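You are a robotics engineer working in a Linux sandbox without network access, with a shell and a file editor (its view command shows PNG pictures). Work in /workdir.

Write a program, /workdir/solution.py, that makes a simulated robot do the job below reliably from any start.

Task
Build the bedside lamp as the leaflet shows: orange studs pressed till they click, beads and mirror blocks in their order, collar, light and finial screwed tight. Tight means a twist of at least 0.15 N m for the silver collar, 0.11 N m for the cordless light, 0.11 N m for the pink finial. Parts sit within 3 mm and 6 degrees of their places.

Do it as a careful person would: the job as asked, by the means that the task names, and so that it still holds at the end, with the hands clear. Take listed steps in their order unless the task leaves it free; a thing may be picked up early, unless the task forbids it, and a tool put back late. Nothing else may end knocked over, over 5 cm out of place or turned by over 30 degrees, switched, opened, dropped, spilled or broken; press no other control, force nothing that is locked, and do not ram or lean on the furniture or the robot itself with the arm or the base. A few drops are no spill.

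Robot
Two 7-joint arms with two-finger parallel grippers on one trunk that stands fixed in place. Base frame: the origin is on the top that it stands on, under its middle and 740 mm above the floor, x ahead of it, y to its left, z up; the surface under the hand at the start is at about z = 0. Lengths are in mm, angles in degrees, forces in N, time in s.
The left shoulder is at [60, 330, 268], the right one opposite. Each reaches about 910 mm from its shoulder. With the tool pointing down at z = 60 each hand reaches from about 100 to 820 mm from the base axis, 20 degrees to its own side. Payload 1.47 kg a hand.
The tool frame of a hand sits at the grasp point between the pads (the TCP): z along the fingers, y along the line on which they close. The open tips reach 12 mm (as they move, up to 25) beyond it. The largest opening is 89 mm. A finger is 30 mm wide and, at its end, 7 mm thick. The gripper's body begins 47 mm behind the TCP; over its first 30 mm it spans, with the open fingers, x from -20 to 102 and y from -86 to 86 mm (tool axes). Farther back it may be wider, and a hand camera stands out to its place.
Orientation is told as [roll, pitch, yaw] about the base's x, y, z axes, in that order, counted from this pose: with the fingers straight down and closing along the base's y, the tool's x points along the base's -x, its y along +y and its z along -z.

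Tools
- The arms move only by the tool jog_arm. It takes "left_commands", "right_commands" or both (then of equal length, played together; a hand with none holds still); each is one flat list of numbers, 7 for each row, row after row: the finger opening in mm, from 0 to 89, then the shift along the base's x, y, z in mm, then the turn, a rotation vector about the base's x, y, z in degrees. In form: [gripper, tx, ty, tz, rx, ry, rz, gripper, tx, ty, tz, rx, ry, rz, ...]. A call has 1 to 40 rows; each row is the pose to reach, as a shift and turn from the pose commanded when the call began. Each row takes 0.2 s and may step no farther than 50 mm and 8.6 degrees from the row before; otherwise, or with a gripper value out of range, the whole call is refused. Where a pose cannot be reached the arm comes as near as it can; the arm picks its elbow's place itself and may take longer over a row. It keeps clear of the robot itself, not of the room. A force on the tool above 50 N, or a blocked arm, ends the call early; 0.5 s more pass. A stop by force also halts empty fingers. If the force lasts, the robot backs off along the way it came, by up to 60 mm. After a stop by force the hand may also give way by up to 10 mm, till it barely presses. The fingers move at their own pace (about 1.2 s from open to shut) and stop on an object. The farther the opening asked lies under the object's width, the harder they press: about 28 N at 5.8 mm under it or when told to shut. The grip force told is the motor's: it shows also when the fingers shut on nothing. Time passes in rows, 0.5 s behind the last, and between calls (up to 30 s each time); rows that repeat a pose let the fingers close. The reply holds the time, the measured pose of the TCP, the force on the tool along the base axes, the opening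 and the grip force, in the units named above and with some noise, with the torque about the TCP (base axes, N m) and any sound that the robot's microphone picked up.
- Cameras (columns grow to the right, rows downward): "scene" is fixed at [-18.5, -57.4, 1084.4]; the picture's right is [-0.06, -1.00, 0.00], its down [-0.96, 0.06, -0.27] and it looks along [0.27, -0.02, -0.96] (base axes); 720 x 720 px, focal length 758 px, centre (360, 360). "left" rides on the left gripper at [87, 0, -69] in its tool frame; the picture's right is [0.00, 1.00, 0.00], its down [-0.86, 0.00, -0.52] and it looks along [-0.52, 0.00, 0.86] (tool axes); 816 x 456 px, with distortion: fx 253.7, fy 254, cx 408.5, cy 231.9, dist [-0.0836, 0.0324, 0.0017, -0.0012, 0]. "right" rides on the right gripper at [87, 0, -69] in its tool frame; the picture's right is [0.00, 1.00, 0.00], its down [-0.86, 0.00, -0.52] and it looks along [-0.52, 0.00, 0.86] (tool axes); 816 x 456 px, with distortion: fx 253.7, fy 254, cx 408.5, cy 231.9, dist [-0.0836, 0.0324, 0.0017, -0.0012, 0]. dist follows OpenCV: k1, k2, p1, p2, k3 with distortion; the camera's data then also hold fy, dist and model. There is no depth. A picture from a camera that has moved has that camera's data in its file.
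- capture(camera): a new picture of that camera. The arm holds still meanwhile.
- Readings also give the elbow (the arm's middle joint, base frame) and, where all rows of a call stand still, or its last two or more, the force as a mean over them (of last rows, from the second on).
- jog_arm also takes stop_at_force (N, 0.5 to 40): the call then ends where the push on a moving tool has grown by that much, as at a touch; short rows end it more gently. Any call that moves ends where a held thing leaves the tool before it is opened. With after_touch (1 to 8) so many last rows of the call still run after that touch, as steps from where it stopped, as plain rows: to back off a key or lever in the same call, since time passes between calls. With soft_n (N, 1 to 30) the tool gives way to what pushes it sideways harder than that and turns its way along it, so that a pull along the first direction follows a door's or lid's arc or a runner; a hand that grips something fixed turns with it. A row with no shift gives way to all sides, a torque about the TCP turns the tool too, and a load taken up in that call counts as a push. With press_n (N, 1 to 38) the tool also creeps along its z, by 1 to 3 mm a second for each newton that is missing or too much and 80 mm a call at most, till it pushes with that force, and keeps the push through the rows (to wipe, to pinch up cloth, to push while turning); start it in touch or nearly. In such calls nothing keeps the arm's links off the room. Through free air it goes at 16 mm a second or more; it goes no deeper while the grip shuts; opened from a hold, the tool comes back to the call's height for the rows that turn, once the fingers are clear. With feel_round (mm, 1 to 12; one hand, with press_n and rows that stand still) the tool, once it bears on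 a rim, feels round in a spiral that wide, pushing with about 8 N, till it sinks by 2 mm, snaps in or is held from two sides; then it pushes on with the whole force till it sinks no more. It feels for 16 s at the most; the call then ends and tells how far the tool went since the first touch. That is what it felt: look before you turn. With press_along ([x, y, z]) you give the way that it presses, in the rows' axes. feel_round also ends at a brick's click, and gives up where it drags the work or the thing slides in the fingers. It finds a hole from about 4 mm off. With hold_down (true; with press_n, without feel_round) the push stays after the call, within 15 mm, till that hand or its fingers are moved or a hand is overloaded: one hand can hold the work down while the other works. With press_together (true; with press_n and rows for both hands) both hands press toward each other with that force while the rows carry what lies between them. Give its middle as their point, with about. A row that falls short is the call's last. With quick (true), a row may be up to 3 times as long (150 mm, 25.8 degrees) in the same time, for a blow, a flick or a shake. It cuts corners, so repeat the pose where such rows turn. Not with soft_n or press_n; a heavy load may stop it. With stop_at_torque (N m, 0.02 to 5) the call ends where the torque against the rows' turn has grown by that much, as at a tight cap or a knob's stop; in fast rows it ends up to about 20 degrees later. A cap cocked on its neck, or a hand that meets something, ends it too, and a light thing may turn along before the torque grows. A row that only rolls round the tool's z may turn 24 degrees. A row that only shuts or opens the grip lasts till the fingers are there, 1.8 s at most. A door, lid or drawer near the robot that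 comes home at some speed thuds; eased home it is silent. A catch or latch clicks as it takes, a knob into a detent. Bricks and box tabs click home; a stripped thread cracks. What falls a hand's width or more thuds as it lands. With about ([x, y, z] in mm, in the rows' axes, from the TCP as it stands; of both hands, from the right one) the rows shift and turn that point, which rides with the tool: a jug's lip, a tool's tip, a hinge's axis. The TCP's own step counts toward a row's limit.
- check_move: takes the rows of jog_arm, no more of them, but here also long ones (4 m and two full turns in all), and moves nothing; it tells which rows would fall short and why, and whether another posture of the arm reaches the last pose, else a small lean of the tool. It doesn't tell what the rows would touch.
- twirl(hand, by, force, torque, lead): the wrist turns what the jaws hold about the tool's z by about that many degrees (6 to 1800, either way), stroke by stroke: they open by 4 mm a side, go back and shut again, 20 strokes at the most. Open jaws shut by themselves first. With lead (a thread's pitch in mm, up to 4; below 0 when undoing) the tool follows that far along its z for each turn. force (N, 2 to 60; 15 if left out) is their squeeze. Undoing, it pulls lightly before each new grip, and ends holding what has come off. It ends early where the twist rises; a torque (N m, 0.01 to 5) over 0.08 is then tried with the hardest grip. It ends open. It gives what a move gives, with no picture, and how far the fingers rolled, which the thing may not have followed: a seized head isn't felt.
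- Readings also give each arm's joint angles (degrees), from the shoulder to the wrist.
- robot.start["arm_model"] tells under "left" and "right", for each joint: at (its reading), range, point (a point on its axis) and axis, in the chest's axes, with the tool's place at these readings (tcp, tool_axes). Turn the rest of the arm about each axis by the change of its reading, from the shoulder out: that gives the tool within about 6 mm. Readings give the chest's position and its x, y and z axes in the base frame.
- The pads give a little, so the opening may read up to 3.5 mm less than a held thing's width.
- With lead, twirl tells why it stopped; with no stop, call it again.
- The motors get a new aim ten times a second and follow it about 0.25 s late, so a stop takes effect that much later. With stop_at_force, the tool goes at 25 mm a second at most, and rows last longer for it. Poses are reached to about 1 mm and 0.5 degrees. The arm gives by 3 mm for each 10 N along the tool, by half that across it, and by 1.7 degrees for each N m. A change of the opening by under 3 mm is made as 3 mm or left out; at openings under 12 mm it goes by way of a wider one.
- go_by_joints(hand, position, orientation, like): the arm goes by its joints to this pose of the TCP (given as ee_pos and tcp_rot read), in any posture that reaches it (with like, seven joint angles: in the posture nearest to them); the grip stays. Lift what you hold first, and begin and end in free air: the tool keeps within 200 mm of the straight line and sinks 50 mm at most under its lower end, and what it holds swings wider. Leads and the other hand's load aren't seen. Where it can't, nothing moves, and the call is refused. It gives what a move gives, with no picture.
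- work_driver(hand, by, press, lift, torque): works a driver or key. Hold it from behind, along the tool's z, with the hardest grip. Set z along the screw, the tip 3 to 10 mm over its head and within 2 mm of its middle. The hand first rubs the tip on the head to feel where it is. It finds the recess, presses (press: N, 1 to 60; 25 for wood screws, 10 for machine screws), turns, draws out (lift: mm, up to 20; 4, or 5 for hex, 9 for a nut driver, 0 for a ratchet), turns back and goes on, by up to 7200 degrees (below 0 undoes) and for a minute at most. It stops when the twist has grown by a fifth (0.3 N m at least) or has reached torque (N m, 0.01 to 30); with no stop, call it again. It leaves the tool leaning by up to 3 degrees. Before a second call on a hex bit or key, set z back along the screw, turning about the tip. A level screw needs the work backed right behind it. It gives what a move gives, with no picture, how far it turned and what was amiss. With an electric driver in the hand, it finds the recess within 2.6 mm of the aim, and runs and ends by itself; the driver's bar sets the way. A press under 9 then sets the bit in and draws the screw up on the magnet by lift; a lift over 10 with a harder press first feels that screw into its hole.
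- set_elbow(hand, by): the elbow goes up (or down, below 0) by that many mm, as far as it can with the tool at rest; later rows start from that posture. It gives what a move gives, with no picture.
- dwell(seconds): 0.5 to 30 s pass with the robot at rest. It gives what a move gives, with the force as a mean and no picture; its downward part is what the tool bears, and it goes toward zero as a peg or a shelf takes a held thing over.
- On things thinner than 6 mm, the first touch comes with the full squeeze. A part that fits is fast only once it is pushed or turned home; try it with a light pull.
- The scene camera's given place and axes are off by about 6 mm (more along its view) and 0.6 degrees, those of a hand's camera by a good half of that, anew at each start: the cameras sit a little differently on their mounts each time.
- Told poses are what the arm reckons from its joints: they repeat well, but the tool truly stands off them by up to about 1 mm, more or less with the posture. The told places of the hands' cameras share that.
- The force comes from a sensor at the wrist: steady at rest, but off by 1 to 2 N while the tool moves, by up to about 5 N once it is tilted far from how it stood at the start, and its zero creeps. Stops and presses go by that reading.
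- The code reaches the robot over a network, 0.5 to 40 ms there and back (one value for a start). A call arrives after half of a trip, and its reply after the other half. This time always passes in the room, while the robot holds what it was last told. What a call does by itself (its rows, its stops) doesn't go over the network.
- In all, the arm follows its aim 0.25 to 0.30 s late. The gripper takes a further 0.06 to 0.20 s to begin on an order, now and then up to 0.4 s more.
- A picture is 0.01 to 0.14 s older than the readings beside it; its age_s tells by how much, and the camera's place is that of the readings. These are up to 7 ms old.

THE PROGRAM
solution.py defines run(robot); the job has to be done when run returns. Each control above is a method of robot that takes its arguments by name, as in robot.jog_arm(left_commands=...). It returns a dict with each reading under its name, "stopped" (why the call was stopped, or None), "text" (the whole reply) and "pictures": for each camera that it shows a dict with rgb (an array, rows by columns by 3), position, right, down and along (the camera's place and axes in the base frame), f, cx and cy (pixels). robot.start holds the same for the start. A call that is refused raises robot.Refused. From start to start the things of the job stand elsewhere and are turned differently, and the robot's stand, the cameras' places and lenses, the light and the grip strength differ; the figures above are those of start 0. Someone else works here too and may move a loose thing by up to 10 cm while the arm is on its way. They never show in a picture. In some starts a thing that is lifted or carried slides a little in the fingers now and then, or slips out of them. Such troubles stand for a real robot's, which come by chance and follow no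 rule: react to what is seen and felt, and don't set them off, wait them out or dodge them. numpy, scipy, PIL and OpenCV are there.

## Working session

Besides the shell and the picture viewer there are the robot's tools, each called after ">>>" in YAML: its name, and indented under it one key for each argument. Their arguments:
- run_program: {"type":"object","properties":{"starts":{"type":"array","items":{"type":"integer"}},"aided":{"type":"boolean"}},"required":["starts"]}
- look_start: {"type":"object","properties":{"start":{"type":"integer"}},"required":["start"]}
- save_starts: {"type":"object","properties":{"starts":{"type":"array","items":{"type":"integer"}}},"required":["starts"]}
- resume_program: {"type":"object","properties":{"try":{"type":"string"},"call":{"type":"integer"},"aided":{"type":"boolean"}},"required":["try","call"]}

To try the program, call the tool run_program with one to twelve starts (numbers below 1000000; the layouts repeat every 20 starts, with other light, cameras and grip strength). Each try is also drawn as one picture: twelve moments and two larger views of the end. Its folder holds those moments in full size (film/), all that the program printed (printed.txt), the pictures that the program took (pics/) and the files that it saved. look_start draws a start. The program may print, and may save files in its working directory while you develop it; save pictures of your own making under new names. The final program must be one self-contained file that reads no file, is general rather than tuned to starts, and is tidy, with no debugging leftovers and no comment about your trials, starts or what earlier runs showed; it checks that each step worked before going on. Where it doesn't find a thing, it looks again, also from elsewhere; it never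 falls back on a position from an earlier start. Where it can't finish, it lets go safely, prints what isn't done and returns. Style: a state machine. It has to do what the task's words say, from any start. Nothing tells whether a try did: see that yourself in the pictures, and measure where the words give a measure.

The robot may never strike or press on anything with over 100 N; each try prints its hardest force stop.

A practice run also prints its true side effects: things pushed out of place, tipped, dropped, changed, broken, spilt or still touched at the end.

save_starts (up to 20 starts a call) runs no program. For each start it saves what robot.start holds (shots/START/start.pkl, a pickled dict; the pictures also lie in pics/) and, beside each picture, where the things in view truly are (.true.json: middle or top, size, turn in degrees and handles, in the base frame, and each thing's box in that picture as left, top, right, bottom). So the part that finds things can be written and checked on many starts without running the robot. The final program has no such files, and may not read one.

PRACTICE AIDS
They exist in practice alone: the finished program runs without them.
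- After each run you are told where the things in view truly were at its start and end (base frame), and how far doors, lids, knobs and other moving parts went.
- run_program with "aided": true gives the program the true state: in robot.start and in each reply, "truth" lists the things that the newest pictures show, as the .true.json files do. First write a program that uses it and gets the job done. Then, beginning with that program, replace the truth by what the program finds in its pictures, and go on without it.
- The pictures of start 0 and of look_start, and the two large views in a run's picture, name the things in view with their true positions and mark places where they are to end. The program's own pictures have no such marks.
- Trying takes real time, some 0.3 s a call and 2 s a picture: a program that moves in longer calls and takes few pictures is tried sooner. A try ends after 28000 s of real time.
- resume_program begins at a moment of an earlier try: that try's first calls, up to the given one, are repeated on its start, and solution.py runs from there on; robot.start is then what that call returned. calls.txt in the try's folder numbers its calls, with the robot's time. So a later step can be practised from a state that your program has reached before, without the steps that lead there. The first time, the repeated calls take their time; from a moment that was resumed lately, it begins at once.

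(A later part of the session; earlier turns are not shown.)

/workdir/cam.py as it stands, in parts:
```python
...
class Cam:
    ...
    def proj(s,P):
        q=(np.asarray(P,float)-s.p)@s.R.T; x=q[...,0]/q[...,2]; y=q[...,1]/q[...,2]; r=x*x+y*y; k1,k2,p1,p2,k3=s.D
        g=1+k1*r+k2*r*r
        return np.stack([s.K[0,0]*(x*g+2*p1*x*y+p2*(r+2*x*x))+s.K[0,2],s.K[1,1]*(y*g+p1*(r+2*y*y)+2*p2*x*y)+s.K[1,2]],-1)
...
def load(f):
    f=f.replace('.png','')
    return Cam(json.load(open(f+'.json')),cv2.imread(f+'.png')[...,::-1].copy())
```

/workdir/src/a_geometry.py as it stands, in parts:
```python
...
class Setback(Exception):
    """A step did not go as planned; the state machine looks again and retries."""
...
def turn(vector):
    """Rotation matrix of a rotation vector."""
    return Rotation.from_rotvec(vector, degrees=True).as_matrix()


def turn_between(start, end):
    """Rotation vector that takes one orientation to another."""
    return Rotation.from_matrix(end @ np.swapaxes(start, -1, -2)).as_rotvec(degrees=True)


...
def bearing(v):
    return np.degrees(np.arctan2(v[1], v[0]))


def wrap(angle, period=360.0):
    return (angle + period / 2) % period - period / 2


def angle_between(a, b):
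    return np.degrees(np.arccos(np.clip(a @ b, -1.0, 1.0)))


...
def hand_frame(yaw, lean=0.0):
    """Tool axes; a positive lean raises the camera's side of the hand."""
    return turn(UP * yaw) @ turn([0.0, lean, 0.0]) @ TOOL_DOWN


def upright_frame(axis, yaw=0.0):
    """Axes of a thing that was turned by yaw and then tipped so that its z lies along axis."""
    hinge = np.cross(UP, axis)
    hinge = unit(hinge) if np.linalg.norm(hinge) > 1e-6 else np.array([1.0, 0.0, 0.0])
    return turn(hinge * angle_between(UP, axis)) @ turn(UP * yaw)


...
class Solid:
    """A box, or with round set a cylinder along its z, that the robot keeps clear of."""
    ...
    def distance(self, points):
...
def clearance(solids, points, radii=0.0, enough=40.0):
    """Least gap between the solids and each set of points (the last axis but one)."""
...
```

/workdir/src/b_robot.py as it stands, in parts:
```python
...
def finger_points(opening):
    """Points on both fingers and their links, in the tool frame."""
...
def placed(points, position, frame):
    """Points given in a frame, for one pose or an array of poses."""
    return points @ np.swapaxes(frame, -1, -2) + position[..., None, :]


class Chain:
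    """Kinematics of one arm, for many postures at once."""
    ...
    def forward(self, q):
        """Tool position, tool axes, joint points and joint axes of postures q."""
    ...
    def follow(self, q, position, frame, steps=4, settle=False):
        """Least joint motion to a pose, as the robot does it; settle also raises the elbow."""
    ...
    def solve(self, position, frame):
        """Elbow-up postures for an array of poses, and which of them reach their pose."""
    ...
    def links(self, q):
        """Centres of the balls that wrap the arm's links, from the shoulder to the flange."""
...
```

```bash
cd /workdir; cat hx.py cam.py pr.sh tt.py mont.py; cat solution.py; ls runs
```

```text
import numpy as np, pickle
from scipy.spatial.transform import Rotation as Ro
R0=np.diag([-1.,1,-1])
def rot(r=0,p=0,y=0): return Ro.from_euler('xyz',[r,p,y],degrees=True).as_matrix()@R0
class H:
    def __init__(s,robot):
        s.r=robot; s.last=robot.start; s.g={'left':89,'right':89}; s.truth=robot.start.get('truth')
    def pose(s,h): return np.array(s.last[h+'_ee_pos'],float),rot(*s.last[h+'_tcp_rot'])
    def call(s,name,**k):
        r=getattr(s.r,name)(**k)
        if 'left_ee_pos' in r: s.last=r
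        if r.get('truth'): s.truth=r['truth']
        if 'heard' in r: print('  HEARD',r['heard'],'in',name)
        return r
    def show(s,h,tag=''):
        l=s.last
        print(tag,'t',l['time'],h,l[h+'_ee_pos'],l[h+'_tcp_rot'],'F',l[h+'_contact_force'],'M',l[h+'_moment'],'g',l[h+'_grip_width'],l[h+'_grasp_force'],'stop',l['stopped'])
    def extra(s):
        print('   |',' | '.join(x for x in s.last['text'].split('\n') if not x.startswith(('left_','right_','chest','time'))))
    def go(s,h,p=None,R=None,g=None,step=40,hold=0,**k):
        p0,Rc=s.pose(h)
        p=p0 if p is None else np.array(p,float); R=Rc if R is None else R
        if g is not None: s.g[h]=g
        d=p-p0; w=Ro.from_matrix(R@Rc.T).as_rotvec(degrees=True)
        n=int(max(1,np.ceil(np.linalg.norm(d)/step),np.ceil(np.linalg.norm(w)/8)))
        rows=[]
        for i in list(range(1,n+1))+[n]*hold: rows+=[s.g[h],*(d*i/n),*(w*i/n)]
        return s.call('jog_arm',**{h+'_commands':[float(x) for x in rows]},**k)
    def rel(s,h,d,**k): return s.go(h,s.pose(h)[0]+np.array(d),**k)
    def grip(s,h,g,n=1,**k):
        s.g[h]=g
        return s.call('jog_arm',**{h+'_commands':[g,0,0,0,0,0,0]*n},**k)
    def cap(s,c): return s.call('capture',camera=c)
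    def th(s,name): return [t for t in s.truth if t['name']==name]
    def tr(s,name,near=(392,-53,200)):
        t=min(s.th(name),key=lambda t:np.linalg.norm(np.array(t['centre'][:len(near)])-near)); print('    truth',name,t['centre'],t['yaw'],t['tilt'],t['foot_top_z']); return t
    def pick(s,a,p,yaw,w,zs=10,dz=26.5,top=230,g=0):
        R=rot(0,0,yaw)
        s.go(a,[p[0],p[1],top],R,g=min(89,w+20)); s.go(a,[p[0],p[1],zs+dz+35],R,hold=1); s.go(a,[p[0],p[1],zs+dz],R,hold=1,step=10); s.grip(a,g); s.show(a,'grip')
        s.go(a,[p[0],p[1],top],R)
    def exact(s,a,p,R,n=2):
        for i in range(n): s.go(a,p,R,hold=1)
    def gbj(s,a,p,R,q0=None,pref=np.zeros(7)):
        from kin import Kin
        k=Kin(s.r.start['arm_model'][a],np.array(s.r.start['chest position']))
        sg=1 if a=='right' else -1
        if q0 is None: q0=[sg*np.degrees(np.arctan2(p[1]+330*sg,p[0]-60)),0,0,110,0,70,0]
        q,e=k.ik(np.array(p,float),R,q0,pref)
        o=Ro.from_matrix(R@R0.T).as_euler('xyz',degrees=True); t=s.last['time']
        try:
            s.call('go_by_joints',hand=a,position=[float(x) for x in p],orientation=[float(x) for x in o],like=[float(x) for x in q])
            print('gbj',np.round(p),np.round(o),'ik',np.round(q),round(e,3),'->',s.last[a+'_joint angles'],s.last[a+'_ee_pos'],s.last[a+'_tcp_rot'],'dt',round(s.last['time']-t,1),s.last['stopped']); return True
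        except s.r.Refused as ex: print('gbj',np.round(p),np.round(o),'ik',np.round(q),round(e,3),'REFUSED',ex); return False
    def j(s,a,tag): print('   ',tag,s.last[a+'_joint angles'],s.last[a+'_ee_pos'],s.last[a+'_tcp_rot'],[v for k,v in s.last.items() if 'out of reach' in k],s.last['stopped'])
import numpy as np, cv2, json
class Cam:
    def __init__(s,d,rgb=None):
        s.p=np.array(d['position'],float); M=np.array([d['right'],d['down'],d['along']],float)
        u,_,v=np.linalg.svd(M); s.R=u@v
        s.K=np.array([[d['f'],0,d['cx']],[0,d.get('fy',d['f']),d['cy']],[0,0,1.]]); s.D=np.array(d.get('dist',[0]*5),float)
        s.rgb=d.get('rgb') if rgb is None else rgb
    def proj(s,P):
        q=(np.asarray(P,float)-s.p)@s.R.T; x=q[...,0]/q[...,2]; y=q[...,1]/q[...,2]; r=x*x+y*y; k1,k2,p1,p2,k3=s.D
        g=1+k1*r+k2*r*r
        return np.stack([s.K[0,0]*(x*g+2*p1*x*y+p2*(r+2*x*x))+s.K[0,2],s.K[1,1]*(y*g+p1*(r+2*y*y)+2*p2*x*y)+s.K[1,2]],-1)
    def ray(s,uv):
        n=cv2.undistortPointsIter(np.array(uv,float).reshape(-1,1,2),s.K,s.D,None,None,(3,40,1e-9)).reshape(-1,2)
        return np.c_[n,np.ones(len(n))]@s.R
    def onz(s,uv,z):
        d=s.ray(uv); return s.p+d*((z-s.p[2])/d[:,2])[:,None]
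    def plane(s,o,a,b,ha,hb,res):
        i=np.arange(-hb,hb,res); j=np.arange(-ha,ha,res)
        P=np.array(o)+j[None,:,None]*np.array(a)+i[:,None,None]*np.array(b)
        uv=s.proj(P).astype(np.float32); return cv2.remap(s.rgb,uv[...,0],uv[...,1],cv2.INTER_CUBIC)
def load(f):
    f=f.replace('.png','')
    return Cam(json.load(open(f+'.json')),cv2.imread(f+'.png')[...,::-1].copy())
#!/bin/bash
# print the last run's output without blank lines
d=$(ls -d /workdir/runs/* | tail -1); [ -n "$1" ] && d=$(ls -d /workdir/runs/$1*|tail -1)
echo $d; grep -v '^\s*$' $d/printed.txt | sed "s/ | right joints allow a turn about the tool's z of: \[[^]]*\]//; s/left joints allow a turn about the tool's z of: \[[^]]*\]//; s/right joints allow a turn about the tool's z of: \[[^]]*\]//" | grep -v '^\s*|\s*$' | sed "s/; the commanded pose[^|]*//g; s/the force on the tool changed by as much as was asked/FORCE/; s/| stops so far[^|]*//; s/\.0\b//g" | cut -c1-${2:-330}
import json,sys
for s in map(int,sys.argv[1:]):
    d=json.load(open(f'shots/{s}/pics/000_scene.true.json'))
    print('start',s,[k for k in d if k!='things'])
    for t in d['things']:
        print('  ',t['name'].ljust(15),t['centre'],t['size'],t['yaw'],t['tilt'],t['foot_top_z'],{k:v for k,v in t.items() if k not in('name','centre','size','yaw','tilt','foot_top_z','box')})
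import sys,cv2,numpy as np,glob
# usage: mont.py out cols scale x0,y0,x1,y1|all files...
out,cols,sc,box=sys.argv[1],int(sys.argv[2]),float(sys.argv[3]),sys.argv[4]
ims=[]
for f in sys.argv[5:]:
    im=cv2.imread(f)
    if box!='all':
        x0,y0,x1,y1=map(int,box.split(',')); im=im[y0:y1,x0:x1]
    im=cv2.resize(im,None,fx=sc,fy=sc,interpolation=cv2.INTER_CUBIC if sc>1 else cv2.INTER_AREA)
    cv2.putText(im,f.split('/')[-1][:-4],(3,14),0,0.5,(0,255,255),1); ims.append(im)
h=max(i.shape[0] for i in ims); w=max(i.shape[1] for i in ims)
ims=[np.pad(i,((0,h-i.shape[0]),(0,w-i.shape[1]),(0,0))) for i in ims]
while len(ims)%cols: ims.append(np.zeros_like(ims[0]))
cv2.imwrite(out,np.vstack([np.hstack(ims[i:i+cols]) for i in range(0,len(ims),cols)]))
import sys; sys.path.insert(0,'/workdir')
from hx import *
def run(robot):
    h=H(robot); a='right'
    h.gbj('left',[250,520,330],rot(0,0,200)); h.extra()
    for p,y in (([330,-300],180),([330,-300],90),([330,-250],-40),([300,60],180),([480,-250],140)):
        if h.gbj(a,[*p,330],rot(0,0,y)):
            h.go(a,[*p,80]); h.j(a,'down'); h.go(a,[*p,330]); h.j(a,'up')
    h.gbj(a,[330,-250,330],rot(0,0,180))
    h.go(a,R=rot(0,0,90)); h.j(a,'yaw90'); h.go(a,R=rot(0,0,180)); h.j(a,'yaw180')
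    h.go(a,[330,50,330]); h.j(a,'side'); h.go(a,[330,-250,330]); h.j(a,'back')
    for p in ([260,-330],[230,-330],[200,-330]):
        if h.gbj(a,[*p,150],rot(0,0,180)): h.go(a,[*p,50]); h.j(a,'down'); h.go(a,[*p,150]); h.j(a,'up')
    for t in (20,35,50):
        R=rot(0,-t,180); p=np.array([200,-330,50.]); ax=-R[:,2]
        if h.gbj(a,p+ax*60,R): h.go(a,p); h.j(a,'down'); h.go(a,p+ax*60); h.j(a,'up')
    print('\n'*2000)
002_start18
003_start0
004_start0
005_start0
006_start0
007_start0
008_start0
009_start0
010_start0
011_start0
012_start9
```

View /workdir/shots/0/pics/000_left.png

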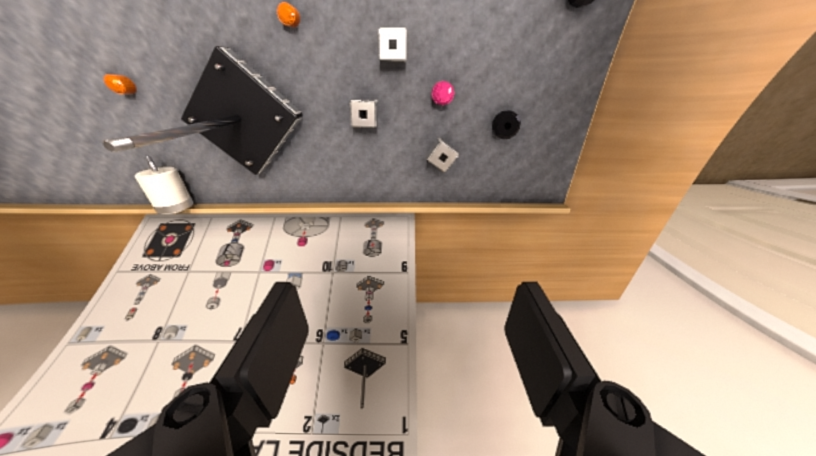

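View /workdir/shots/0/pics/000_scene.png

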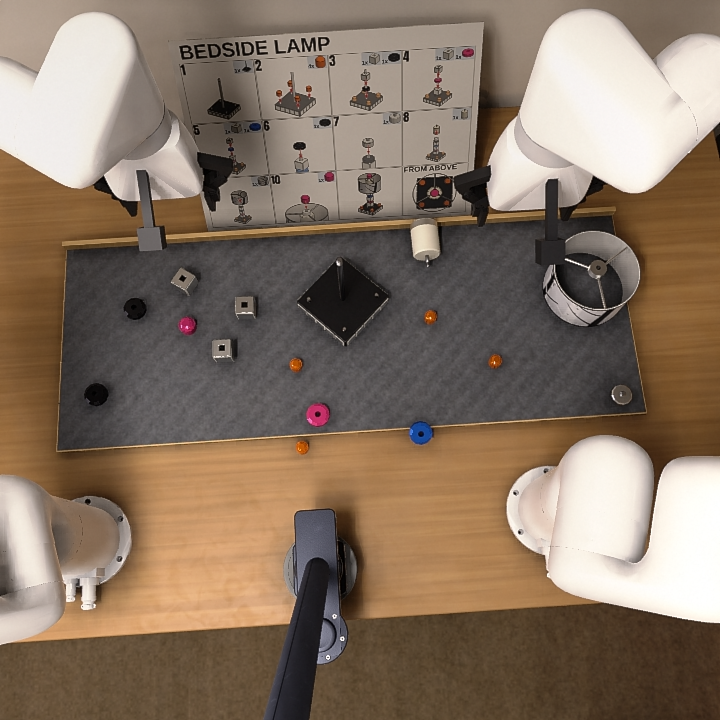

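```bash
cd /workdir; python tt.py 0; python - <<'E'
import json
for s in range(20):
    d=json.load(open(f'shots/{s}/pics/000_scene.json')); print(s,d['position'],d['along'],d['f'])
E
```

```text
start 0 ['time_s']
   lamp base       [392.0, -53.0, 93.0] [100.0, 100.0, 167.0] -45.0 0 [10.0, 177.0] {}
   black bead      [271.0, 321.0, 17.0] [33.0, 33.0, 13.0] -154.0 0 [10.0, 23.0] {}
   mirror block    [439.0, 188.0, 24.0] [28.0, 28.0, 28.0] -124.0 0 [10.0, 38.0] {}
   pink bead       [218.0, -6.0, 17.0] [33.0, 33.0, 13.0] 21.0 0 [10.0, 23.0] {}
   mirror block    [324.0, 130.0, 24.0] [28.0, 28.0, 28.0] 0.0 0 [10.0, 38.0] {}
   blue bead       [183.0, -154.0, 13.0] [33.0, 33.0, 13.0] -90.0 28 [0.0, 27.0] {}
   mirror block    [390.0, 95.0, 24.0] [28.0, 28.0, 28.0] 177.0 0 [10.0, 38.0] {}
   black bead      [403.0, 266.0, 17.0] [33.0, 33.0, 13.0] -40.0 0 [10.0, 23.0] {}
   lamp shade      [391.0, -424.0, 51.0] [124.0, 124.0, 82.0] -146.0 0 [10.0, 92.0] {}
   orange gem stud [282.0, -274.0, 19.0] [18.0, 18.0, 18.0] 90.0 0 [10.0, 28.0] {}
   orange gem stud [173.0, 20.0, 9.0] [18.0, 18.0, 18.0] 35.0 0 [0.0, 18.0] {}
   orange gem stud [296.0, 23.0, 19.0] [18.0, 18.0, 18.0] -5.0 0 [10.0, 28.0] {}
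   orange gem stud [358.0, -184.0, 19.0] [18.0, 18.0, 18.0] -32.0 0 [10.0, 28.0] {}
   silver collar   [217.0, -451.0, 22.0] [29.0, 29.0, 24.0] 150.0 0 [10.0, 34.0] {}
   cordless light  [472.0, -186.0, 31.0] [42.0, 42.0, 73.0] 170.0 90 [10.0, 52.0] {}
   pink finial     [369.0, 185.0, 21.0] [24.0, 24.0, 22.0] -119.0 0 [10.0, 32.0] {}
0 [-18.5, -57.4, 1084.4] [0.2726, -0.0162, -0.962] 757.9
1 [45.2, -28.9, 1095.4] [0.1742, 0.0461, -0.9836] 843.2
2 [103.4, -851.8, 486.6] [0.2861, 0.8536, -0.4353] 989.1
3 [-96.0, -6.8, 781.7] [0.4344, -0.0465, -0.8995] 305.1
4 [-99.8, 107.7, 1047.1] [0.3884, -0.186, -0.9025] 885.8
5 [-67.0, 822.4, 562.1] [0.4519, -0.7531, -0.4781] 676.2
6 [-44.3, 113.0, 990.0] [0.2962, -0.3392, -0.8929] 772.4
7 [84.4, -21.3, 1114.8] [0.2259, 0.0905, -0.9699] 846.9
8 [95.6, 795.3, 373.2] [0.2745, -0.9122, -0.3041] 964.1
9 [-20.9, 42.7, 1083.9] [0.2976, -0.1112, -0.9482] 899.4
10 [-19.1, -135.0, 1084.2] [0.3029, 0.1236, -0.945] 736.2
11 [0.3, -32.6, 1096.7] [0.232, -0.0008, -0.9727] 785.0
12 [-158.3, -117.2, 1440.2] [0.3596, 0.0499, -0.9318] 989.1
13 [-15.3, -850.4, 408.8] [0.3254, 0.8909, -0.317] 650.2
14 [14.9, 275.1, 1053.4] [0.2712, -0.1926, -0.9431] 829.0
15 [-30.7, -119.5, 1013.5] [0.2859, -0.0704, -0.9557] 726.2
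16 [55.1, 330.8, 1033.7] [0.1742, -0.319, -0.9316] 674.4
17 [-102.7, -100.3, 1050.4] [0.406, 0.1662, -0.8986] 888.0
18 [-48.2, -333.8, 1061.0] [0.3056, 0.2221, -0.9259] 936.3
19 [84.4, -852.9, 427.8] [0.3564, 0.8707, -0.339] 962.3
```

```bash
cd /workdir; python mont.py pics/m.png 4 0.45 all $(for i in $(seq 0 19); do echo shots/$i/pics/000_right.png; done); python - <<'E'
import pickle
d=pickle.load(open('/workdir/shots/0/start.pkl','rb'))
print([k for k in d])
print({k:v for k,v in d['pictures']['left'].items() if k!='rgb'})
E
```

```text
['stopped', 'text', 'time', 'left_ee_pos', 'left_tcp_rot', 'left_contact_force', 'left_moment', 'left_grip_width', 'left_grasp_force', 'left_joint angles', 'left_elbow', 'right_ee_pos', 'right_tcp_rot', 'right_contact_force', 'right_moment', 'right_grip_width', 'right_grasp_force', 'right_joint angles', 'right_elbow', 'chest position', 'chest axes', 'pictures', 'arm_model']
{'position': array([351.5, 144. , 349.3]), 'right': array([-1.1e-03,  1.0e+00, -1.0e-04]), 'down': array([0.8558, 0.001 , 0.5172]), 'along': array([ 5.172e-01,  5.000e-04, -8.558e-01]), 'f': 253.7, 'cx': 408.5, 'cy': 231.9, 'fy': 254.0, 'dist': array([-0.0836,  0.0324,  0.0017, -0.0012,  0.    ]), 'model': 'radial', 'age_s': 0.05}
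```

View /workdir/pics/m.png

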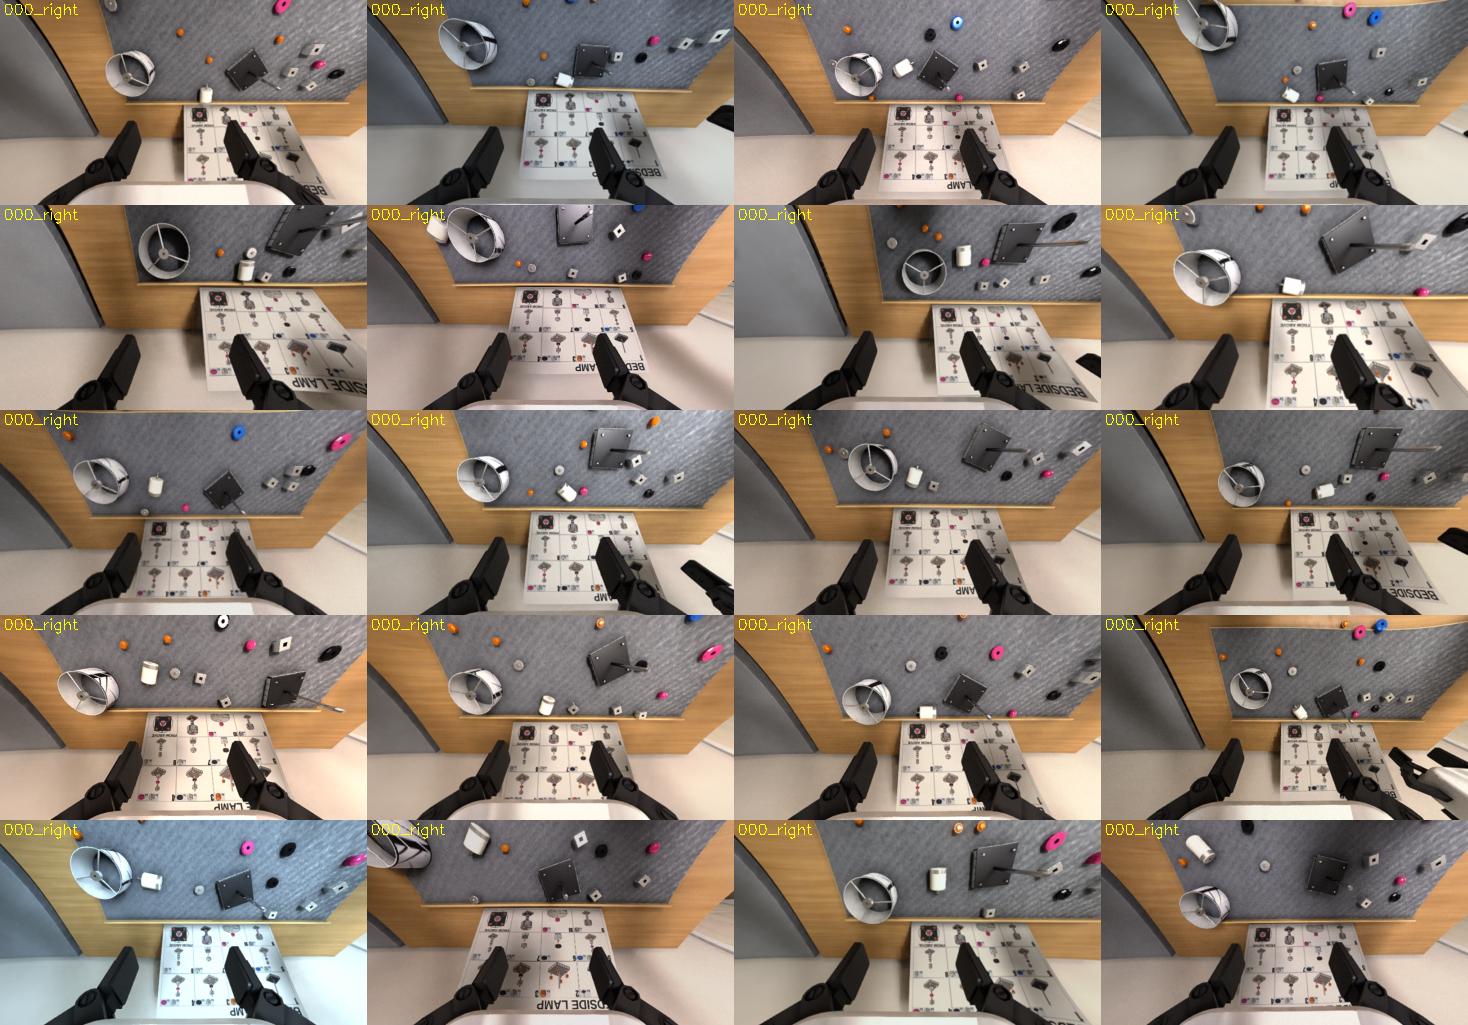

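```bash
cd /workdir; cat > src/c_kit.py <<'E'


# ----------------------------------------------------------------------------- the kit

@dataclass(frozen=True)
class Kind:
    """Shape of a part: convex pieces of (radius, height) rings round its z, from its foot up."""
    name: str
    pieces: tuple
    square: bool = False

    @property
    def height(self):
        return max(z for piece in self.pieces for _, z in piece)

    @property
    def radius(self):
        return max(r for piece in self.pieces for r, _ in piece)


BEAD = (((16.5, 0), (16.5, 13)),)
BASE = Kind("lamp base", (((50, 0), (50, 22)), ((4, 22), (4, 167))), True)
STUD = Kind("orange gem stud", (((9, 0), (9, 18)),))
BLACK_BEAD = Kind("black bead", BEAD)
PINK_BEAD = Kind("pink bead", BEAD)
BLUE_BEAD = Kind("blue bead", BEAD)
BLOCK = Kind("mirror block", (((14, 0), (14, 28)),), True)
COLLAR = Kind("silver collar", (((14.5, 0), (14.5, 16)), ((4, 16), (4, 24))))
LIGHT = Kind("cordless light", (((21, 0), (21, 55)), ((4, 55), (4, 73))))
SHADE = Kind("lamp shade", (((62, 0), (62, 82)),))
FINIAL = Kind("pink finial", (((12, 0), (12, 22)),))


@dataclass(eq=False)
class Part:
    """A part with the place of its foot's middle and its axes."""
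    kind: Kind
    foot: np.ndarray
    frame: np.ndarray

    @property
    def axis(self):
        return self.frame[:, 2]

    @property
    def tilt(self):
        return angle_between(UP, self.axis)

    @property
    def centre(self):
        return self.at(self.kind.height / 2)

    def at(self, height):
        return self.foot + self.axis * height

    def solids(self):
        spans = [(max(r for r, _ in piece), piece[0][1], piece[-1][1]) for piece in self.kind.pieces]
        return [Solid(self.at((low + high) / 2), np.array([r, r, (high - low) / 2]), self.frame, not self.kind.square)
                for r, low, high in spans]
E
cat > src/e_room.py <<'E'


# ----------------------------------------------------------------------------- the room

MAT_TOP = 10.0


class Room:
    """What has been seen so far: the mat, the lamp as far as it is built, and the loose parts."""

    def __init__(self):
        self.mat = Solid.box((150, -600, -10), (520, 600, MAT_TOP))
        self.base = None
        self.loose = []
        self.fitted = []

    def floor(self, point):
        return MAT_TOP if self.mat.distance(point * [1, 1, 0]) < 0 else 0.0

    def top(self):
        """Height that a hand and its load have to pass over."""
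        return max([MAT_TOP + BASE.height] + [part.at(part.kind.height)[2] for part in self.fitted])

    def furniture(self):
        rail = self.mat.centre[0] + self.mat.half[0]
        lean = turn([0, 36, 0])
        leaflet = Solid(np.array([rail + 8, self.mat.centre[1], 0]) + lean @ [20, 0, 165],
                        np.array([20, 260, 175]), lean)
        return [Solid.box((-400, -900, -100), (900, 900, 0)), self.mat, leaflet,
                Solid.box((rail, -700, 0), (rail + 12, 700, 26)), Solid.box((rail + 215, -900, 0), (1200, 900, 1500))]

    def solids(self, without=()):
        parts = self.loose + self.fitted + ([self.base] if self.base else [])
        return self.furniture() + [solid for part in parts if part not in without for solid in part.solids()]
E
cat > src/f_arm.py <<'E'


# ----------------------------------------------------------------------------- moving an arm

@dataclass
class Approach:
    """A straight way in to a pose, from a posture above everything on the table."""
    arm: "Arm"
    position: np.ndarray
    frame: np.ndarray
    way_out: np.ndarray
    opening: float
    entry: np.ndarray
    cost: float


class Arm:
    """One arm with its gripper and camera."""

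    def __init__(self, robot, side, room):
        self.robot, self.side, self.room = robot, side, room
        self.sign = 1 if side == "left" else -1
        self.chain = Chain(robot.start["arm_model"][side], np.array(robot.start["chest position"]))
        self.other = None
        self.load = None
        self.opening = FULL_OPEN
        self.way_out = UP
        self.read(robot.start)

    def read(self, reply):
        self.position = np.array(reply[self.side + "_ee_pos"], float)
        self.frame = Rotation.from_euler("xyz", reply[self.side + "_tcp_rot"], degrees=True).as_matrix() @ TOOL_DOWN
        self.joints = np.array(reply[self.side + "_joint angles"], float)
        self.force = np.array(reply[self.side + "_contact_force"], float)
        self.width = reply[self.side + "_grip_width"]
        self.stopped = reply["stopped"]
        self.heard = str(reply.get("heard", ""))
        self.text = reply["text"]

    def call(self, control, **arguments):
        try:
            self.read(getattr(self.robot, control)(**arguments))
        except self.robot.Refused as refusal:
            raise Setback(f"{control} was refused: {refusal}") from refusal
        trace(self, control, arguments)  # DEV

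    # Straight moves

    def rows(self, position, frame, pace):
        shift, spin = position - self.position, turn_between(self.frame, frame)
        count = int(np.ceil(max(np.linalg.norm(shift) / pace, np.linalg.norm(spin) / 8, 1)))
        shares = np.r_[np.linspace(0, 1, min(count, 39) + 1)[1:], 1][:, None]
        rows = np.c_[np.full(len(shares), self.opening), shares * shift, shares * spin]
        return {self.side + "_commands": rows.ravel().tolist()}

    def jog(self, position, frame=None, pace=40.0, **options):
        self.call("jog_arm", **self.rows(position, self.frame if frame is None else frame, pace), **options)

    def is_at(self, position, frame, within=3.0):
        return (np.linalg.norm(position - self.position) < within
                and np.linalg.norm(turn_between(self.frame, frame)) < within)

    def move(self, position, frame=None, pace=40.0, **options):
        """Goes straight to a pose and makes sure that it got there."""
        frame = self.frame if frame is None else frame
        self.jog(position, frame, pace, **options)
        if not self.is_at(position, frame):
            raise Setback(f"the {self.side} hand did not get through: {self.stopped}")

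    def can_move(self, position, frame):
        return "every row is in reach" in self.robot.check_move(**self.rows(position, frame, 40.0))["text"]

    def set_opening(self, opening):
        self.opening = float(np.clip(opening, 0, FULL_OPEN))
        self.call("jog_arm", **{self.side + "_commands": [self.opening] + [0.0] * 6})

    # Keeping clear

    def solids(self):
        """This arm as an obstacle for the other one."""
        balls = self.chain.links(self.joints[None])[0]
        return ([Solid.rod(a, b, 75) for a, b in ((self.chain.shoulder, balls[3]), (balls[3], balls[8]))]
                + [Solid.rod(balls[8], self.position + self.frame[:, 2] * 25, 110)] + self.chain.column)

    def gaps(self, q, position, frame, opening, solids):
        """Room left for the fingers and for the rest of the arm."""
        robot = STAND + self.other.solids()
        own = robot + self.chain.column
        fingers = placed(finger_points(opening), position, frame)
        rest = np.minimum(clearance(solids + own, placed(BODY, position, frame)),
                          clearance(solids + robot, self.chain.links(q), Chain.LINK_RADII))
        return np.minimum(clearance(solids, fingers), clearance(own, fingers) - 5), rest

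    def level(self, frame):
        """Height of the TCP at which the hand and its load pass over everything."""
        points = np.vstack([BODY, finger_points(20.0)] + ([self.load.points()] if self.load else []))
        return self.room.top() + 30 - (points @ np.swapaxes(frame, -1, -2))[..., 2].min(-1)

    def approaches(self, position, frame, opening, cost, solids, way_out=UP):
        """Those of the poses that the arm can come to on a straight way, the cheapest first."""
        q, fine = self.chain.solve(position, frame)
        way_out = np.broadcast_to(way_out, position.shape)
        rise = np.maximum(self.level(frame) - position[:, 2], 0) / way_out[:, 2]
        cost = cost + (np.abs(q[:, 2]) + np.abs(q[:, 4]) / 2 + np.abs(q[:, 6]) / 6) / 60
        left = np.flatnonzero(fine)
        finger_gap, body_gap, slack = np.full((3, len(q)), 40.0)
        for share in (0, 0.04, 0.1, 0.18, 0.28, 0.4, 0.52, 0.64, 0.76, 0.88, 1):
            if not len(left):
                return []
            at = position[left] + way_out[left] * (rise[left] * share)[:, None]
            q[left], fine = self.chain.follow(q[left], at, frame[left], 3)
            fingers, rest = self.gaps(q[left], at, frame[left], opening, solids)
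            finger_gap[left], body_gap[left] = np.minimum(finger_gap[left], fingers), np.minimum(body_gap[left], rest)
            slack[left] = np.minimum(slack[left], self.chain.slack(q[left]))
            left = left[fine & (fingers > 0.5) & (rest > 4) & (slack[left] > 4)]
        cost = cost + 20 / np.maximum(body_gap, 1) + 20 / np.maximum(slack, 1)
        return [Approach(self, position[i], frame[i], way_out[i], opening, q[i], cost[i])
                for i in left[np.argsort(cost[left])]]

    # Long moves

    def is_clear(self, start, end):
        """Whether the arm and its load pass everything while the joints turn evenly."""
        q = np.linspace(start, end, int(np.abs(end - start).max() / 4) + 2)
        position, frame, _, _ = self.chain.forward(q)
        furniture = self.room.furniture()
        gaps = [*self.gaps(q, position, frame, self.width, self.room.solids()),
                position[:, 2] - self.level(frame) + 28]
        if self.load:
            solids = furniture + STAND + self.chain.column + self.other.solids()
            gaps.append(clearance(solids, placed(self.load.points(), position, frame)))
        gap = np.min(gaps, 0)
        return gap.min() > min(12, gap[0] - 1, gap[-1] - 1)

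    def raised(self, q, by):
        position, frame, _, _ = self.chain.forward(q[None])
        return self.chain.follow(q[None], position + UP * by, frame, 8)[0][0]

    def rise(self):
        """Backs out the way it came in, to above everything."""
        height = self.level(self.frame) - self.position[2]
        if height > 3:
            self.move(self.position + self.way_out * height / self.way_out[2])

    def travel(self, goal):
        """Goes by the joints to a posture, over everything on the table."""
        self.rise()
        middle = self.chain.solve(np.array([[330, self.sign * 230, self.room.top() + 200]]), hand_frame(180)[None])[0][0]
        lifted = [[self.raised(self.joints, by), self.raised(goal, by)] for by in (60, 130)]
        routes = [[], lifted[0][:1], lifted[0][1:], [middle], *lifted, [lifted[1][0], middle, lifted[1][1]]]
        for route in routes:
            stops = [self.joints, *route, goal]
            if all(self.is_clear(a, b) for a, b in zip(stops, stops[1:])):
                for q in stops[1:]:
                    self.go_by_joints(q)
                return
        raise Setback(f"no free way for the {self.side} arm")

    def go_by_joints(self, q):
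        position, frame = (value[0] for value in self.chain.forward(q[None])[:2])
        if np.abs(q - self.joints).max() > 2:
            angles = Rotation.from_matrix(frame @ TOOL_DOWN).as_euler("xyz", degrees=True)
            self.call("go_by_joints", hand=self.side, position=position.tolist(), orientation=angles.tolist(),
                      like=q.tolist())
            if not self.is_at(position, frame, 6.0):
                raise Setback(f"the {self.side} arm stopped on its way: {self.stopped}")
        self.way_out = UP

    def park(self):
        position, frame = np.array([[250.0, self.sign * 520, 400]]), hand_frame(180 + self.sign * 20)[None]
        if not self.is_at(position[0], frame[0], 10.0):
            self.travel(self.chain.solve(position, frame)[0][0])


def enter(approaches):
    """Takes an arm to the start of the first approach whose way in the robot confirms."""
    for approach in sorted(approaches, key=lambda approach: approach.cost)[:8]:
        arm = approach.arm
        arm.other.park()
        try:
            arm.travel(approach.entry)
        except Setback:
            print('   travel failed', sys.exc_info()[1])  # DEV
            continue
        arm.way_out = approach.way_out
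        if arm.can_move(approach.position, approach.frame):
            return approach
        print('   way in refused', np.round(approach.position), np.round(approach.entry))  # DEV
    raise Setback("no arm can get there")
E
cat > src/z_dev.py <<'E'
import sys, pickle, time  # DEV
def trace(arm, control, arguments):  # DEV
    extra = {k: v for k, v in arguments.items() if not k.endswith('commands') and k not in ('hand', 'position', 'orientation', 'like')}  # DEV
    rpy = Rotation.from_matrix(arm.frame @ TOOL_DOWN).as_euler('xyz', degrees=True)  # DEV
    print('      .', arm.side[0], control[:5], extra or '', np.round(arm.position, 1), np.round(rpy).astype(int), 'F', np.round(arm.force).astype(int), 'w', arm.width, 'q', np.round(arm.joints).astype(int) if control[0] == 'g' else '', arm.stopped or '', arm.heard)  # DEV
E
cat > build.py <<'E'
import sys,glob
final='final' in sys.argv
extra=[a for a in sys.argv[1:] if a.endswith('.py')]
files=sorted(glob.glob('/workdir/src/*.py'))
out=''.join(open(f).read() for f in files)
if final: out=''.join(l for l in out.splitlines(True) if not l.rstrip().endswith('# DEV')).rstrip()+'\n'
open('/workdir/lamp.py','w').write(out) if not final else None
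for f in extra: out+='\n'+open(f).read()
if 'lib' not in sys.argv: open('/workdir/solution.py','w').write(out)
print(out.count('\n'),'lines')
E
mkdir -p dev; cat > dev/collect.py <<'E'
KINDS={k.name:k for k in (BASE,STUD,BLACK_BEAD,PINK_BEAD,BLUE_BEAD,BLOCK,COLLAR,LIGHT,SHADE,FINIAL)}
def run(robot):
    import json
    t0=time.time()
    room=Room(); L,R=Arm(robot,'left',room),Arm(robot,'right',room); L.other,R.other=R,L
    truth=robot.start['truth']
    things=json.load(open('/workdir/shots/%d/pics/000_scene.true.json'%(int(__import__('os').getcwd().split('start')[-1])%20)))['things']
    for t in things:
        k=KINDS[t['name']]; c=np.array(t['centre'])
        p=Part(k,c-UP*k.height/2,upright_frame(UP,t['yaw']))
        if k is BASE: room.base=p
        else: room.loose.append(p)
    log=[]
    def cap(arm,tag):
        r=robot.capture(camera=arm.side); pic=dict(r['pictures'][arm.side])
        log.append(dict(tag=tag,side=arm.side,pic=pic,position=arm.position,frame=arm.frame,width=arm.width,truth=r.get('truth')))
    L.rise(); R.rise()
    for arm in (L,R):
        arm.other.park()
        for x,y,lean in ((290,400,16),(290,130,16),(230,130,-10),(330,400,-15)):
            ap=arm.approaches(np.array([[x,y*arm.sign,340.]]),hand_frame(180,lean)[None],89,0,room.solids())
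            if not ap: print('no survey pose',x,y); continue
            enter(ap); cap(arm,'survey')
        b=room.base.foot
        for yaw,z in ((180,240),(90,330),(-90,330),(20*arm.sign,240),(180,400)):
            yy=yaw+np.array([0,-20,20,-40,40,-60,60])
            ap=arm.approaches(np.tile(b*[1,1,0]+UP*z,(len(yy),1)),np.array([hand_frame(y) for y in yy]),89,np.abs(yy-yaw)/10,room.solids())
            try: enter(ap); cap(arm,'calib')
            except Setback as e: print('calib',yaw,e)
        for i,p in enumerate(room.loose):
            if (p.foot[1]>0)!=(arm is L): continue
            used=None
            for h in (130,100):
                yaws=np.arange(0,360,20.); fr=np.array([hand_frame(y,l) for l in (0,-20,-40,20) for y in yaws]); Y=np.tile(yaws,4); le=np.repeat([0,20,40,20],len(yaws))
                top=p.foot+UP*(p.kind.height if p.kind is SHADE else 10)
                pos=top-fr[:,:,2]*h
                cost=le/10+(0 if used is None else np.abs(np.abs(wrap(Y-used))-100)/20)
                ap=arm.approaches(pos,fr,89,cost,room.solids(),-fr[:,:,2])
                try:
                    a=enter(ap); arm.move(a.position,a.frame); cap(arm,'close %d %s'%(i,p.kind.name)); used=bearing(-a.frame[:,0])
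                except Setback as e: print('close',p.kind.name,p.foot,len(ap),e)
    for v in log: v['pic']['rgb']=cv2.imencode('.png',v['pic']['rgb'])[1]
    pickle.dump(log,open('views.pkl','wb'))
    print('real time',time.time()-t0,len(log))
    print('\n'*2000)
E
python build.py dev/collect.py
```

```text
565 lines
```

>>> run_program:
  starts: [0]
  aided: true

```text
start 0: the program ran to its end; ended at 222 s after 205 calls; force stops 0; side effects: none; picture: runs/013_start0/film.png
truly, at the start (base frame, mm): lamp base middle [392.0, -53.0, 93.0], turned -45.0 degrees; black bead middle [271.0, 321.0, 17.0], turned -154.0 degrees; mirror block middle [439.0, 188.0, 24.0], turned -124.0 degrees; pink bead middle [218.0, -6.0, 17.0], turned 21.0 degrees; mirror block middle [324.0, 130.0, 24.0], turned 0.0 degrees; blue bead middle [183.0, -154.0, 13.0], turned -90.0 degrees; mirror block middle [390.0, 95.0, 24.0], turned 177.0 degrees; black bead middle [403.0, 266.0, 17.0], turned -40.0 degrees; lamp shade middle [391.0, -424.0, 51.0], turned -146.0 degrees; orange gem stud middle [282.0, -274.0, 19.0], turned 90.0 degrees; orange gem stud middle [173.0, 20.0, 9.0], turned 35.0 degrees; orange gem stud middle [296.0, 23.0, 19.0], turned -5.0 degrees; orange gem stud middle [358.0, -184.0, 19.0], turned -32.0 degrees; silver collar middle [217.0, -451.0, 22.0], turned 150.0 degrees; cordless light middle [472.0, -186.0, 31.0], turned 170.0 degrees; pink finial middle [369.0, 185.0, 21.0], turned -119.0 degrees
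truly, at the end (base frame, mm): lamp base middle [392.0, -53.0, 93.0], turned -45.0 degrees; black bead middle [271.0, 321.0, 17.0], turned -154.0 degrees; mirror block middle [439.0, 188.0, 24.0], turned -124.0 degrees; pink bead middle [218.0, -6.0, 17.0], turned 21.0 degrees; mirror block middle [324.0, 130.0, 24.0], turned 0.0 degrees; blue bead middle [183.0, -154.0, 13.0], turned -90.0 degrees; mirror block middle [390.0, 95.0, 24.0], turned 177.0 degrees; black bead middle [403.0, 266.0, 17.0], turned -40.0 degrees; lamp shade middle [391.0, -424.0, 51.0], turned -146.0 degrees; orange gem stud middle [282.0, -274.0, 19.0], turned 90.0 degrees; orange gem stud middle [173.0, 20.0, 9.0], turned 35.0 degrees; orange gem stud middle [296.0, 23.0, 19.0], turned -5.0 degrees; orange gem stud middle [358.0, -184.0, 19.0], turned -32.0 degrees; cordless light middle [472.0, -186.0, 31.0], turned 170.0 degrees; pink finial middle [369.0, 185.0, 21.0], turned -119.0 degrees; leaflet middle [627.0, -55.0, 133.0], turned -90.0 degrees
0 0] w 88.8 q   
      . r go_by  [ 472.  -185.6  231.8] [   0    0 -160] F [0 0 0] w 88.8 q [ 19  -6   1 123   0  63  -1]  
      . r jog_a  [ 472.  -186.8  134.2] [   0    0 -160] F [0 0 0] w 88.8 q   
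      . r jog_a  [ 471.4 -186.9  232.7] [   0    0 -160] F [0 0 0] w 88.8 q   
      . r go_by  [ 471.8 -186.7  232.3] [  0   0 100] F [ 0 -1  0] w 88.8 q [ 12  -6   6 123   1  63  98]  
      . r jog_a  [ 472.1 -185.5  103.9] [  0   0 100] F [0 0 0] w 88.8 q   
real time 498.65869307518005 48
```

```bash
cd /workdir; ./pr.sh | grep -v '^      \.' | head -30; ./pr.sh | grep -c '^      \.'; ./pr.sh | head -24
```

```text
/workdir/runs/013_start0
real time 498.65869307518005 48
109
/workdir/runs/013_start0
      . r go_by  [ 250.4 -520.4  400. ] [  0   0 160] F [0 0 0] w 88.8 q [-46 -38   0 122   0  96 -25]  
      . l go_by  [290.2 400.  339.5] [   0   16 -180] F [0 0 0] w 88.8 q [-20 -62  -2 147   4  79 -21]  
      . l go_by  [289.8 129.4 339.5] [  0  16 180] F [0 0 0] w 88.8 q [ 49 -44   1 139 -12  75  52]  
      . l go_by  [230.  130.2 340. ] [  0 -10 180] F [0 0 0] w 88.8 q [ 42 -36   0 130   7  94  43]  
      . l go_by  [330.4 400.1 340.1] [  0 -15 180] F [0 0 0] w 88.8 q [-12 -26   0 122  -3  99 -12]  
      . l go_by  [391.4 -54.3 240.1] [  0   0 180] F [0 0 0] w 88.8 q [ 48   7   2 106   0  67  50]  
      . l go_by  [392.3 -52.9 330. ] [ 0  0 90] F [0 0 0] w 88.8 q [ 43   5   7  94  -1  81 -40]  
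      . l go_by  [391.6 -52.9 329.9] [  0   0 -90] F [0 0 0] w 88.8 q [ 47   5   3  94   0  81 139]  
      . l go_by  [391.7 -52.9 240.1] [ 0  0 20] F [0 0 0] w 88.8 q [  42    7    8  107   -1   66 -110]  
      . l go_by  [391.8 -53.2 400. ] [  0   0 180] F [0 0 0] w 88.8 q [47  8  3 79  0 93 49]  
      . l go_by  [271.  321.7 231.5] [  0   0 180] F [0 0 0] w 88.8 q [  2 -57   0 159   0  78   2]  
      . l jog_a  [271.1 320.1 151. ] [   0    0 -180] F [0 0 0] w 88.8 q   
      . l jog_a  [270.8 320.2 232.1] [   0    0 -180] F [0 0 0] w 88.8 q   
      . l go_by  [270.8 320.7 231.8] [ 0  0 80] F [0 0 0] w 88.8 q [  2 -57   1 158   0  78 -98]  
      . l jog_a  [270.3 321.  120.5] [ 0  0 80] F [0 0 0] w 88.8 q   
      . l jog_a  [270.8 321.2 232.1] [ 0  0 80] F [0 0 0] w 88.8 q   
      . l go_by  [439.1 187.8 232. ] [  0   0 160] F [0 0 0] w 88.8 q [ 20 -12   1 129   0  63   0]  
      . l jog_a  [439.3 188.3 149.8] [  0   0 160] F [0 0 0] w 88.8 q   
      . l jog_a  [438.5 188.3 232.2] [  0   0 160] F [0 0 0] w 88.8 q   
      . l go_by  [439.1 187.9 231.9] [ 0  0 60] F [0 0 0] w 88.8 q [ 24 -12  -3 129  -1  63 -99]  
      . l jog_a  [438.1 188.5 120. ] [ 0  0 60] F [0 0 0] w 88.8 q   
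      . l jog_a  [439.1 188.1 232.3] [ 0  0 60] F [0 0 0] w 88.8 q   
      . l go_by  [324.  130.1 231.6] [  0   0 140] F [0 0 0] w 88.8 q [ 37 -27   0 142   0  65  -3]  
```

```bash
cd /workdir; ls runs/013_start0/pics | head -8; python mont.py pics/m.png 3 0.62 all $(ls runs/013_start0/pics/*_left.png | sed -n 2,10p)
```

```text
000_left.json
000_left.png
000_right.json
000_right.png
000_scene.json
000_scene.png
005_left.json
005_left.png
```

View /workdir/pics/m.png

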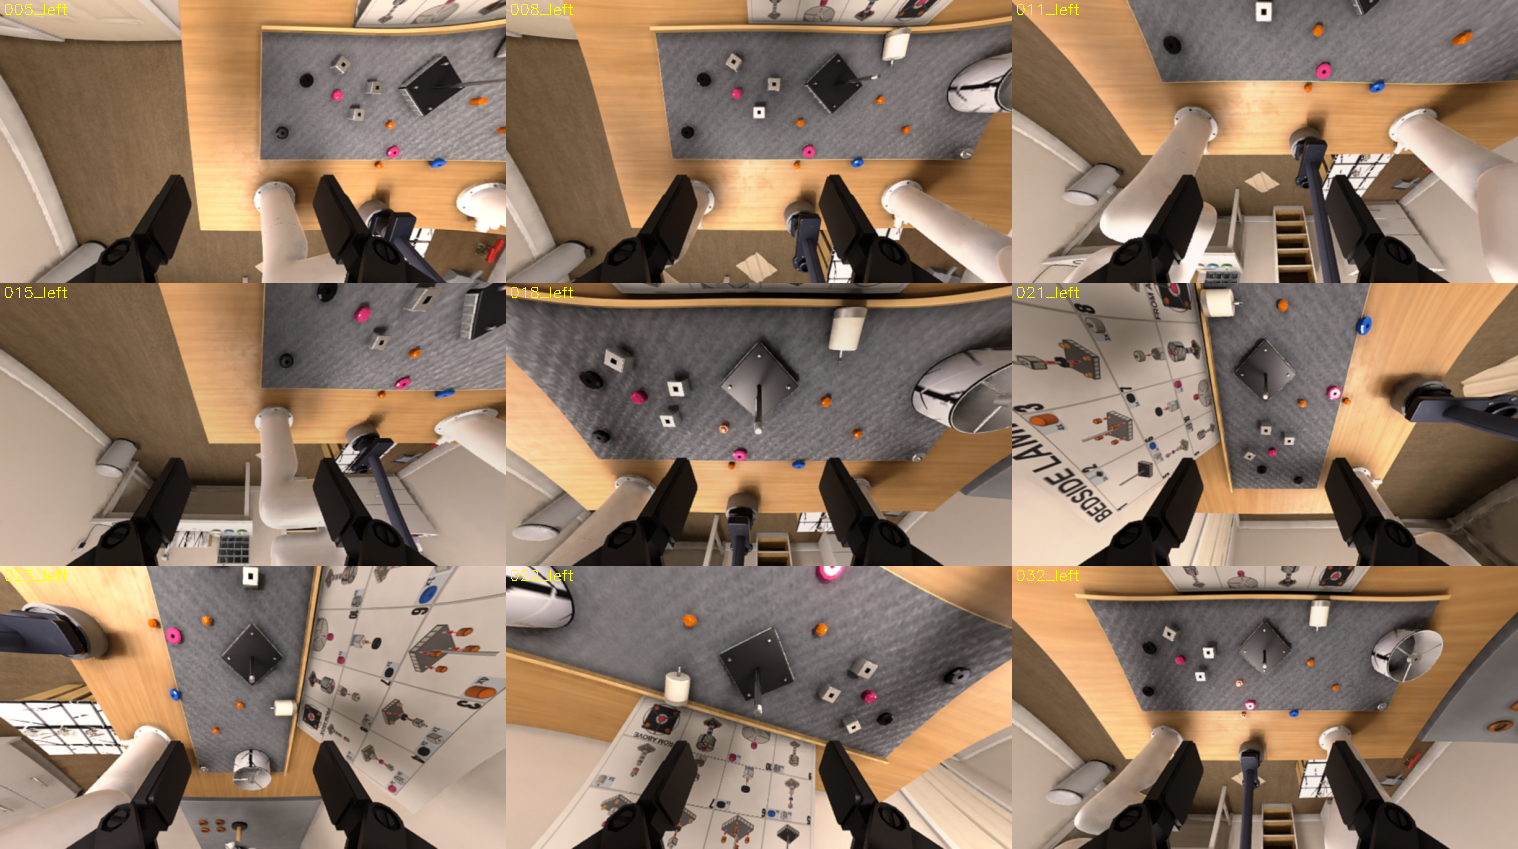

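```bash
cd /workdir; cat > crops.py <<'E'
import sys,pickle,cv2,numpy as np,glob
from cam import Cam
# crops.py run filter cols size
out=[]
for run in sys.argv[1].split(','):
  for f in sorted(glob.glob(f'runs/{run}*/views.pkl')):
    for v in pickle.load(open(f,'rb')):
        if not v['tag'].startswith('close') or not any(k in v['tag'] for k in sys.argv[2].split(',')): continue
        im=cv2.imdecode(v['pic']['rgb'],1)[...,::-1]; name=v['tag'].split(' ',2)[2]
        ts=[t for t in v['truth'] if t['name']==name]
        if not ts: continue
        aim=v['position']+v['frame'][:,2]*110
        t=min(ts,key=lambda t:np.linalg.norm(np.array(t['centre'])-aim)); c=Cam(v['pic']); u=c.proj(t['centre'])
        r=int(max(t['size'])*0.62*254/np.linalg.norm(c.p-t['centre']))+10
        S=int(sys.argv[4]); k=S/(2*r)
        cr=cv2.warpAffine(im,np.array([[k,0,S/2-k*u[0]],[0,k,S/2-k*u[1]]]),(S,S),flags=cv2.INTER_CUBIC)
        out.append(cr)
n=int(sys.argv[3])
while len(out)%n: out.append(out[0]*0)
cv2.imwrite('pics/m.png',np.vstack([np.hstack(out[i:i+n]) for i in range(0,len(out),n)]))
E
python crops.py 013 close 6 250
```

```text
(no output)
```

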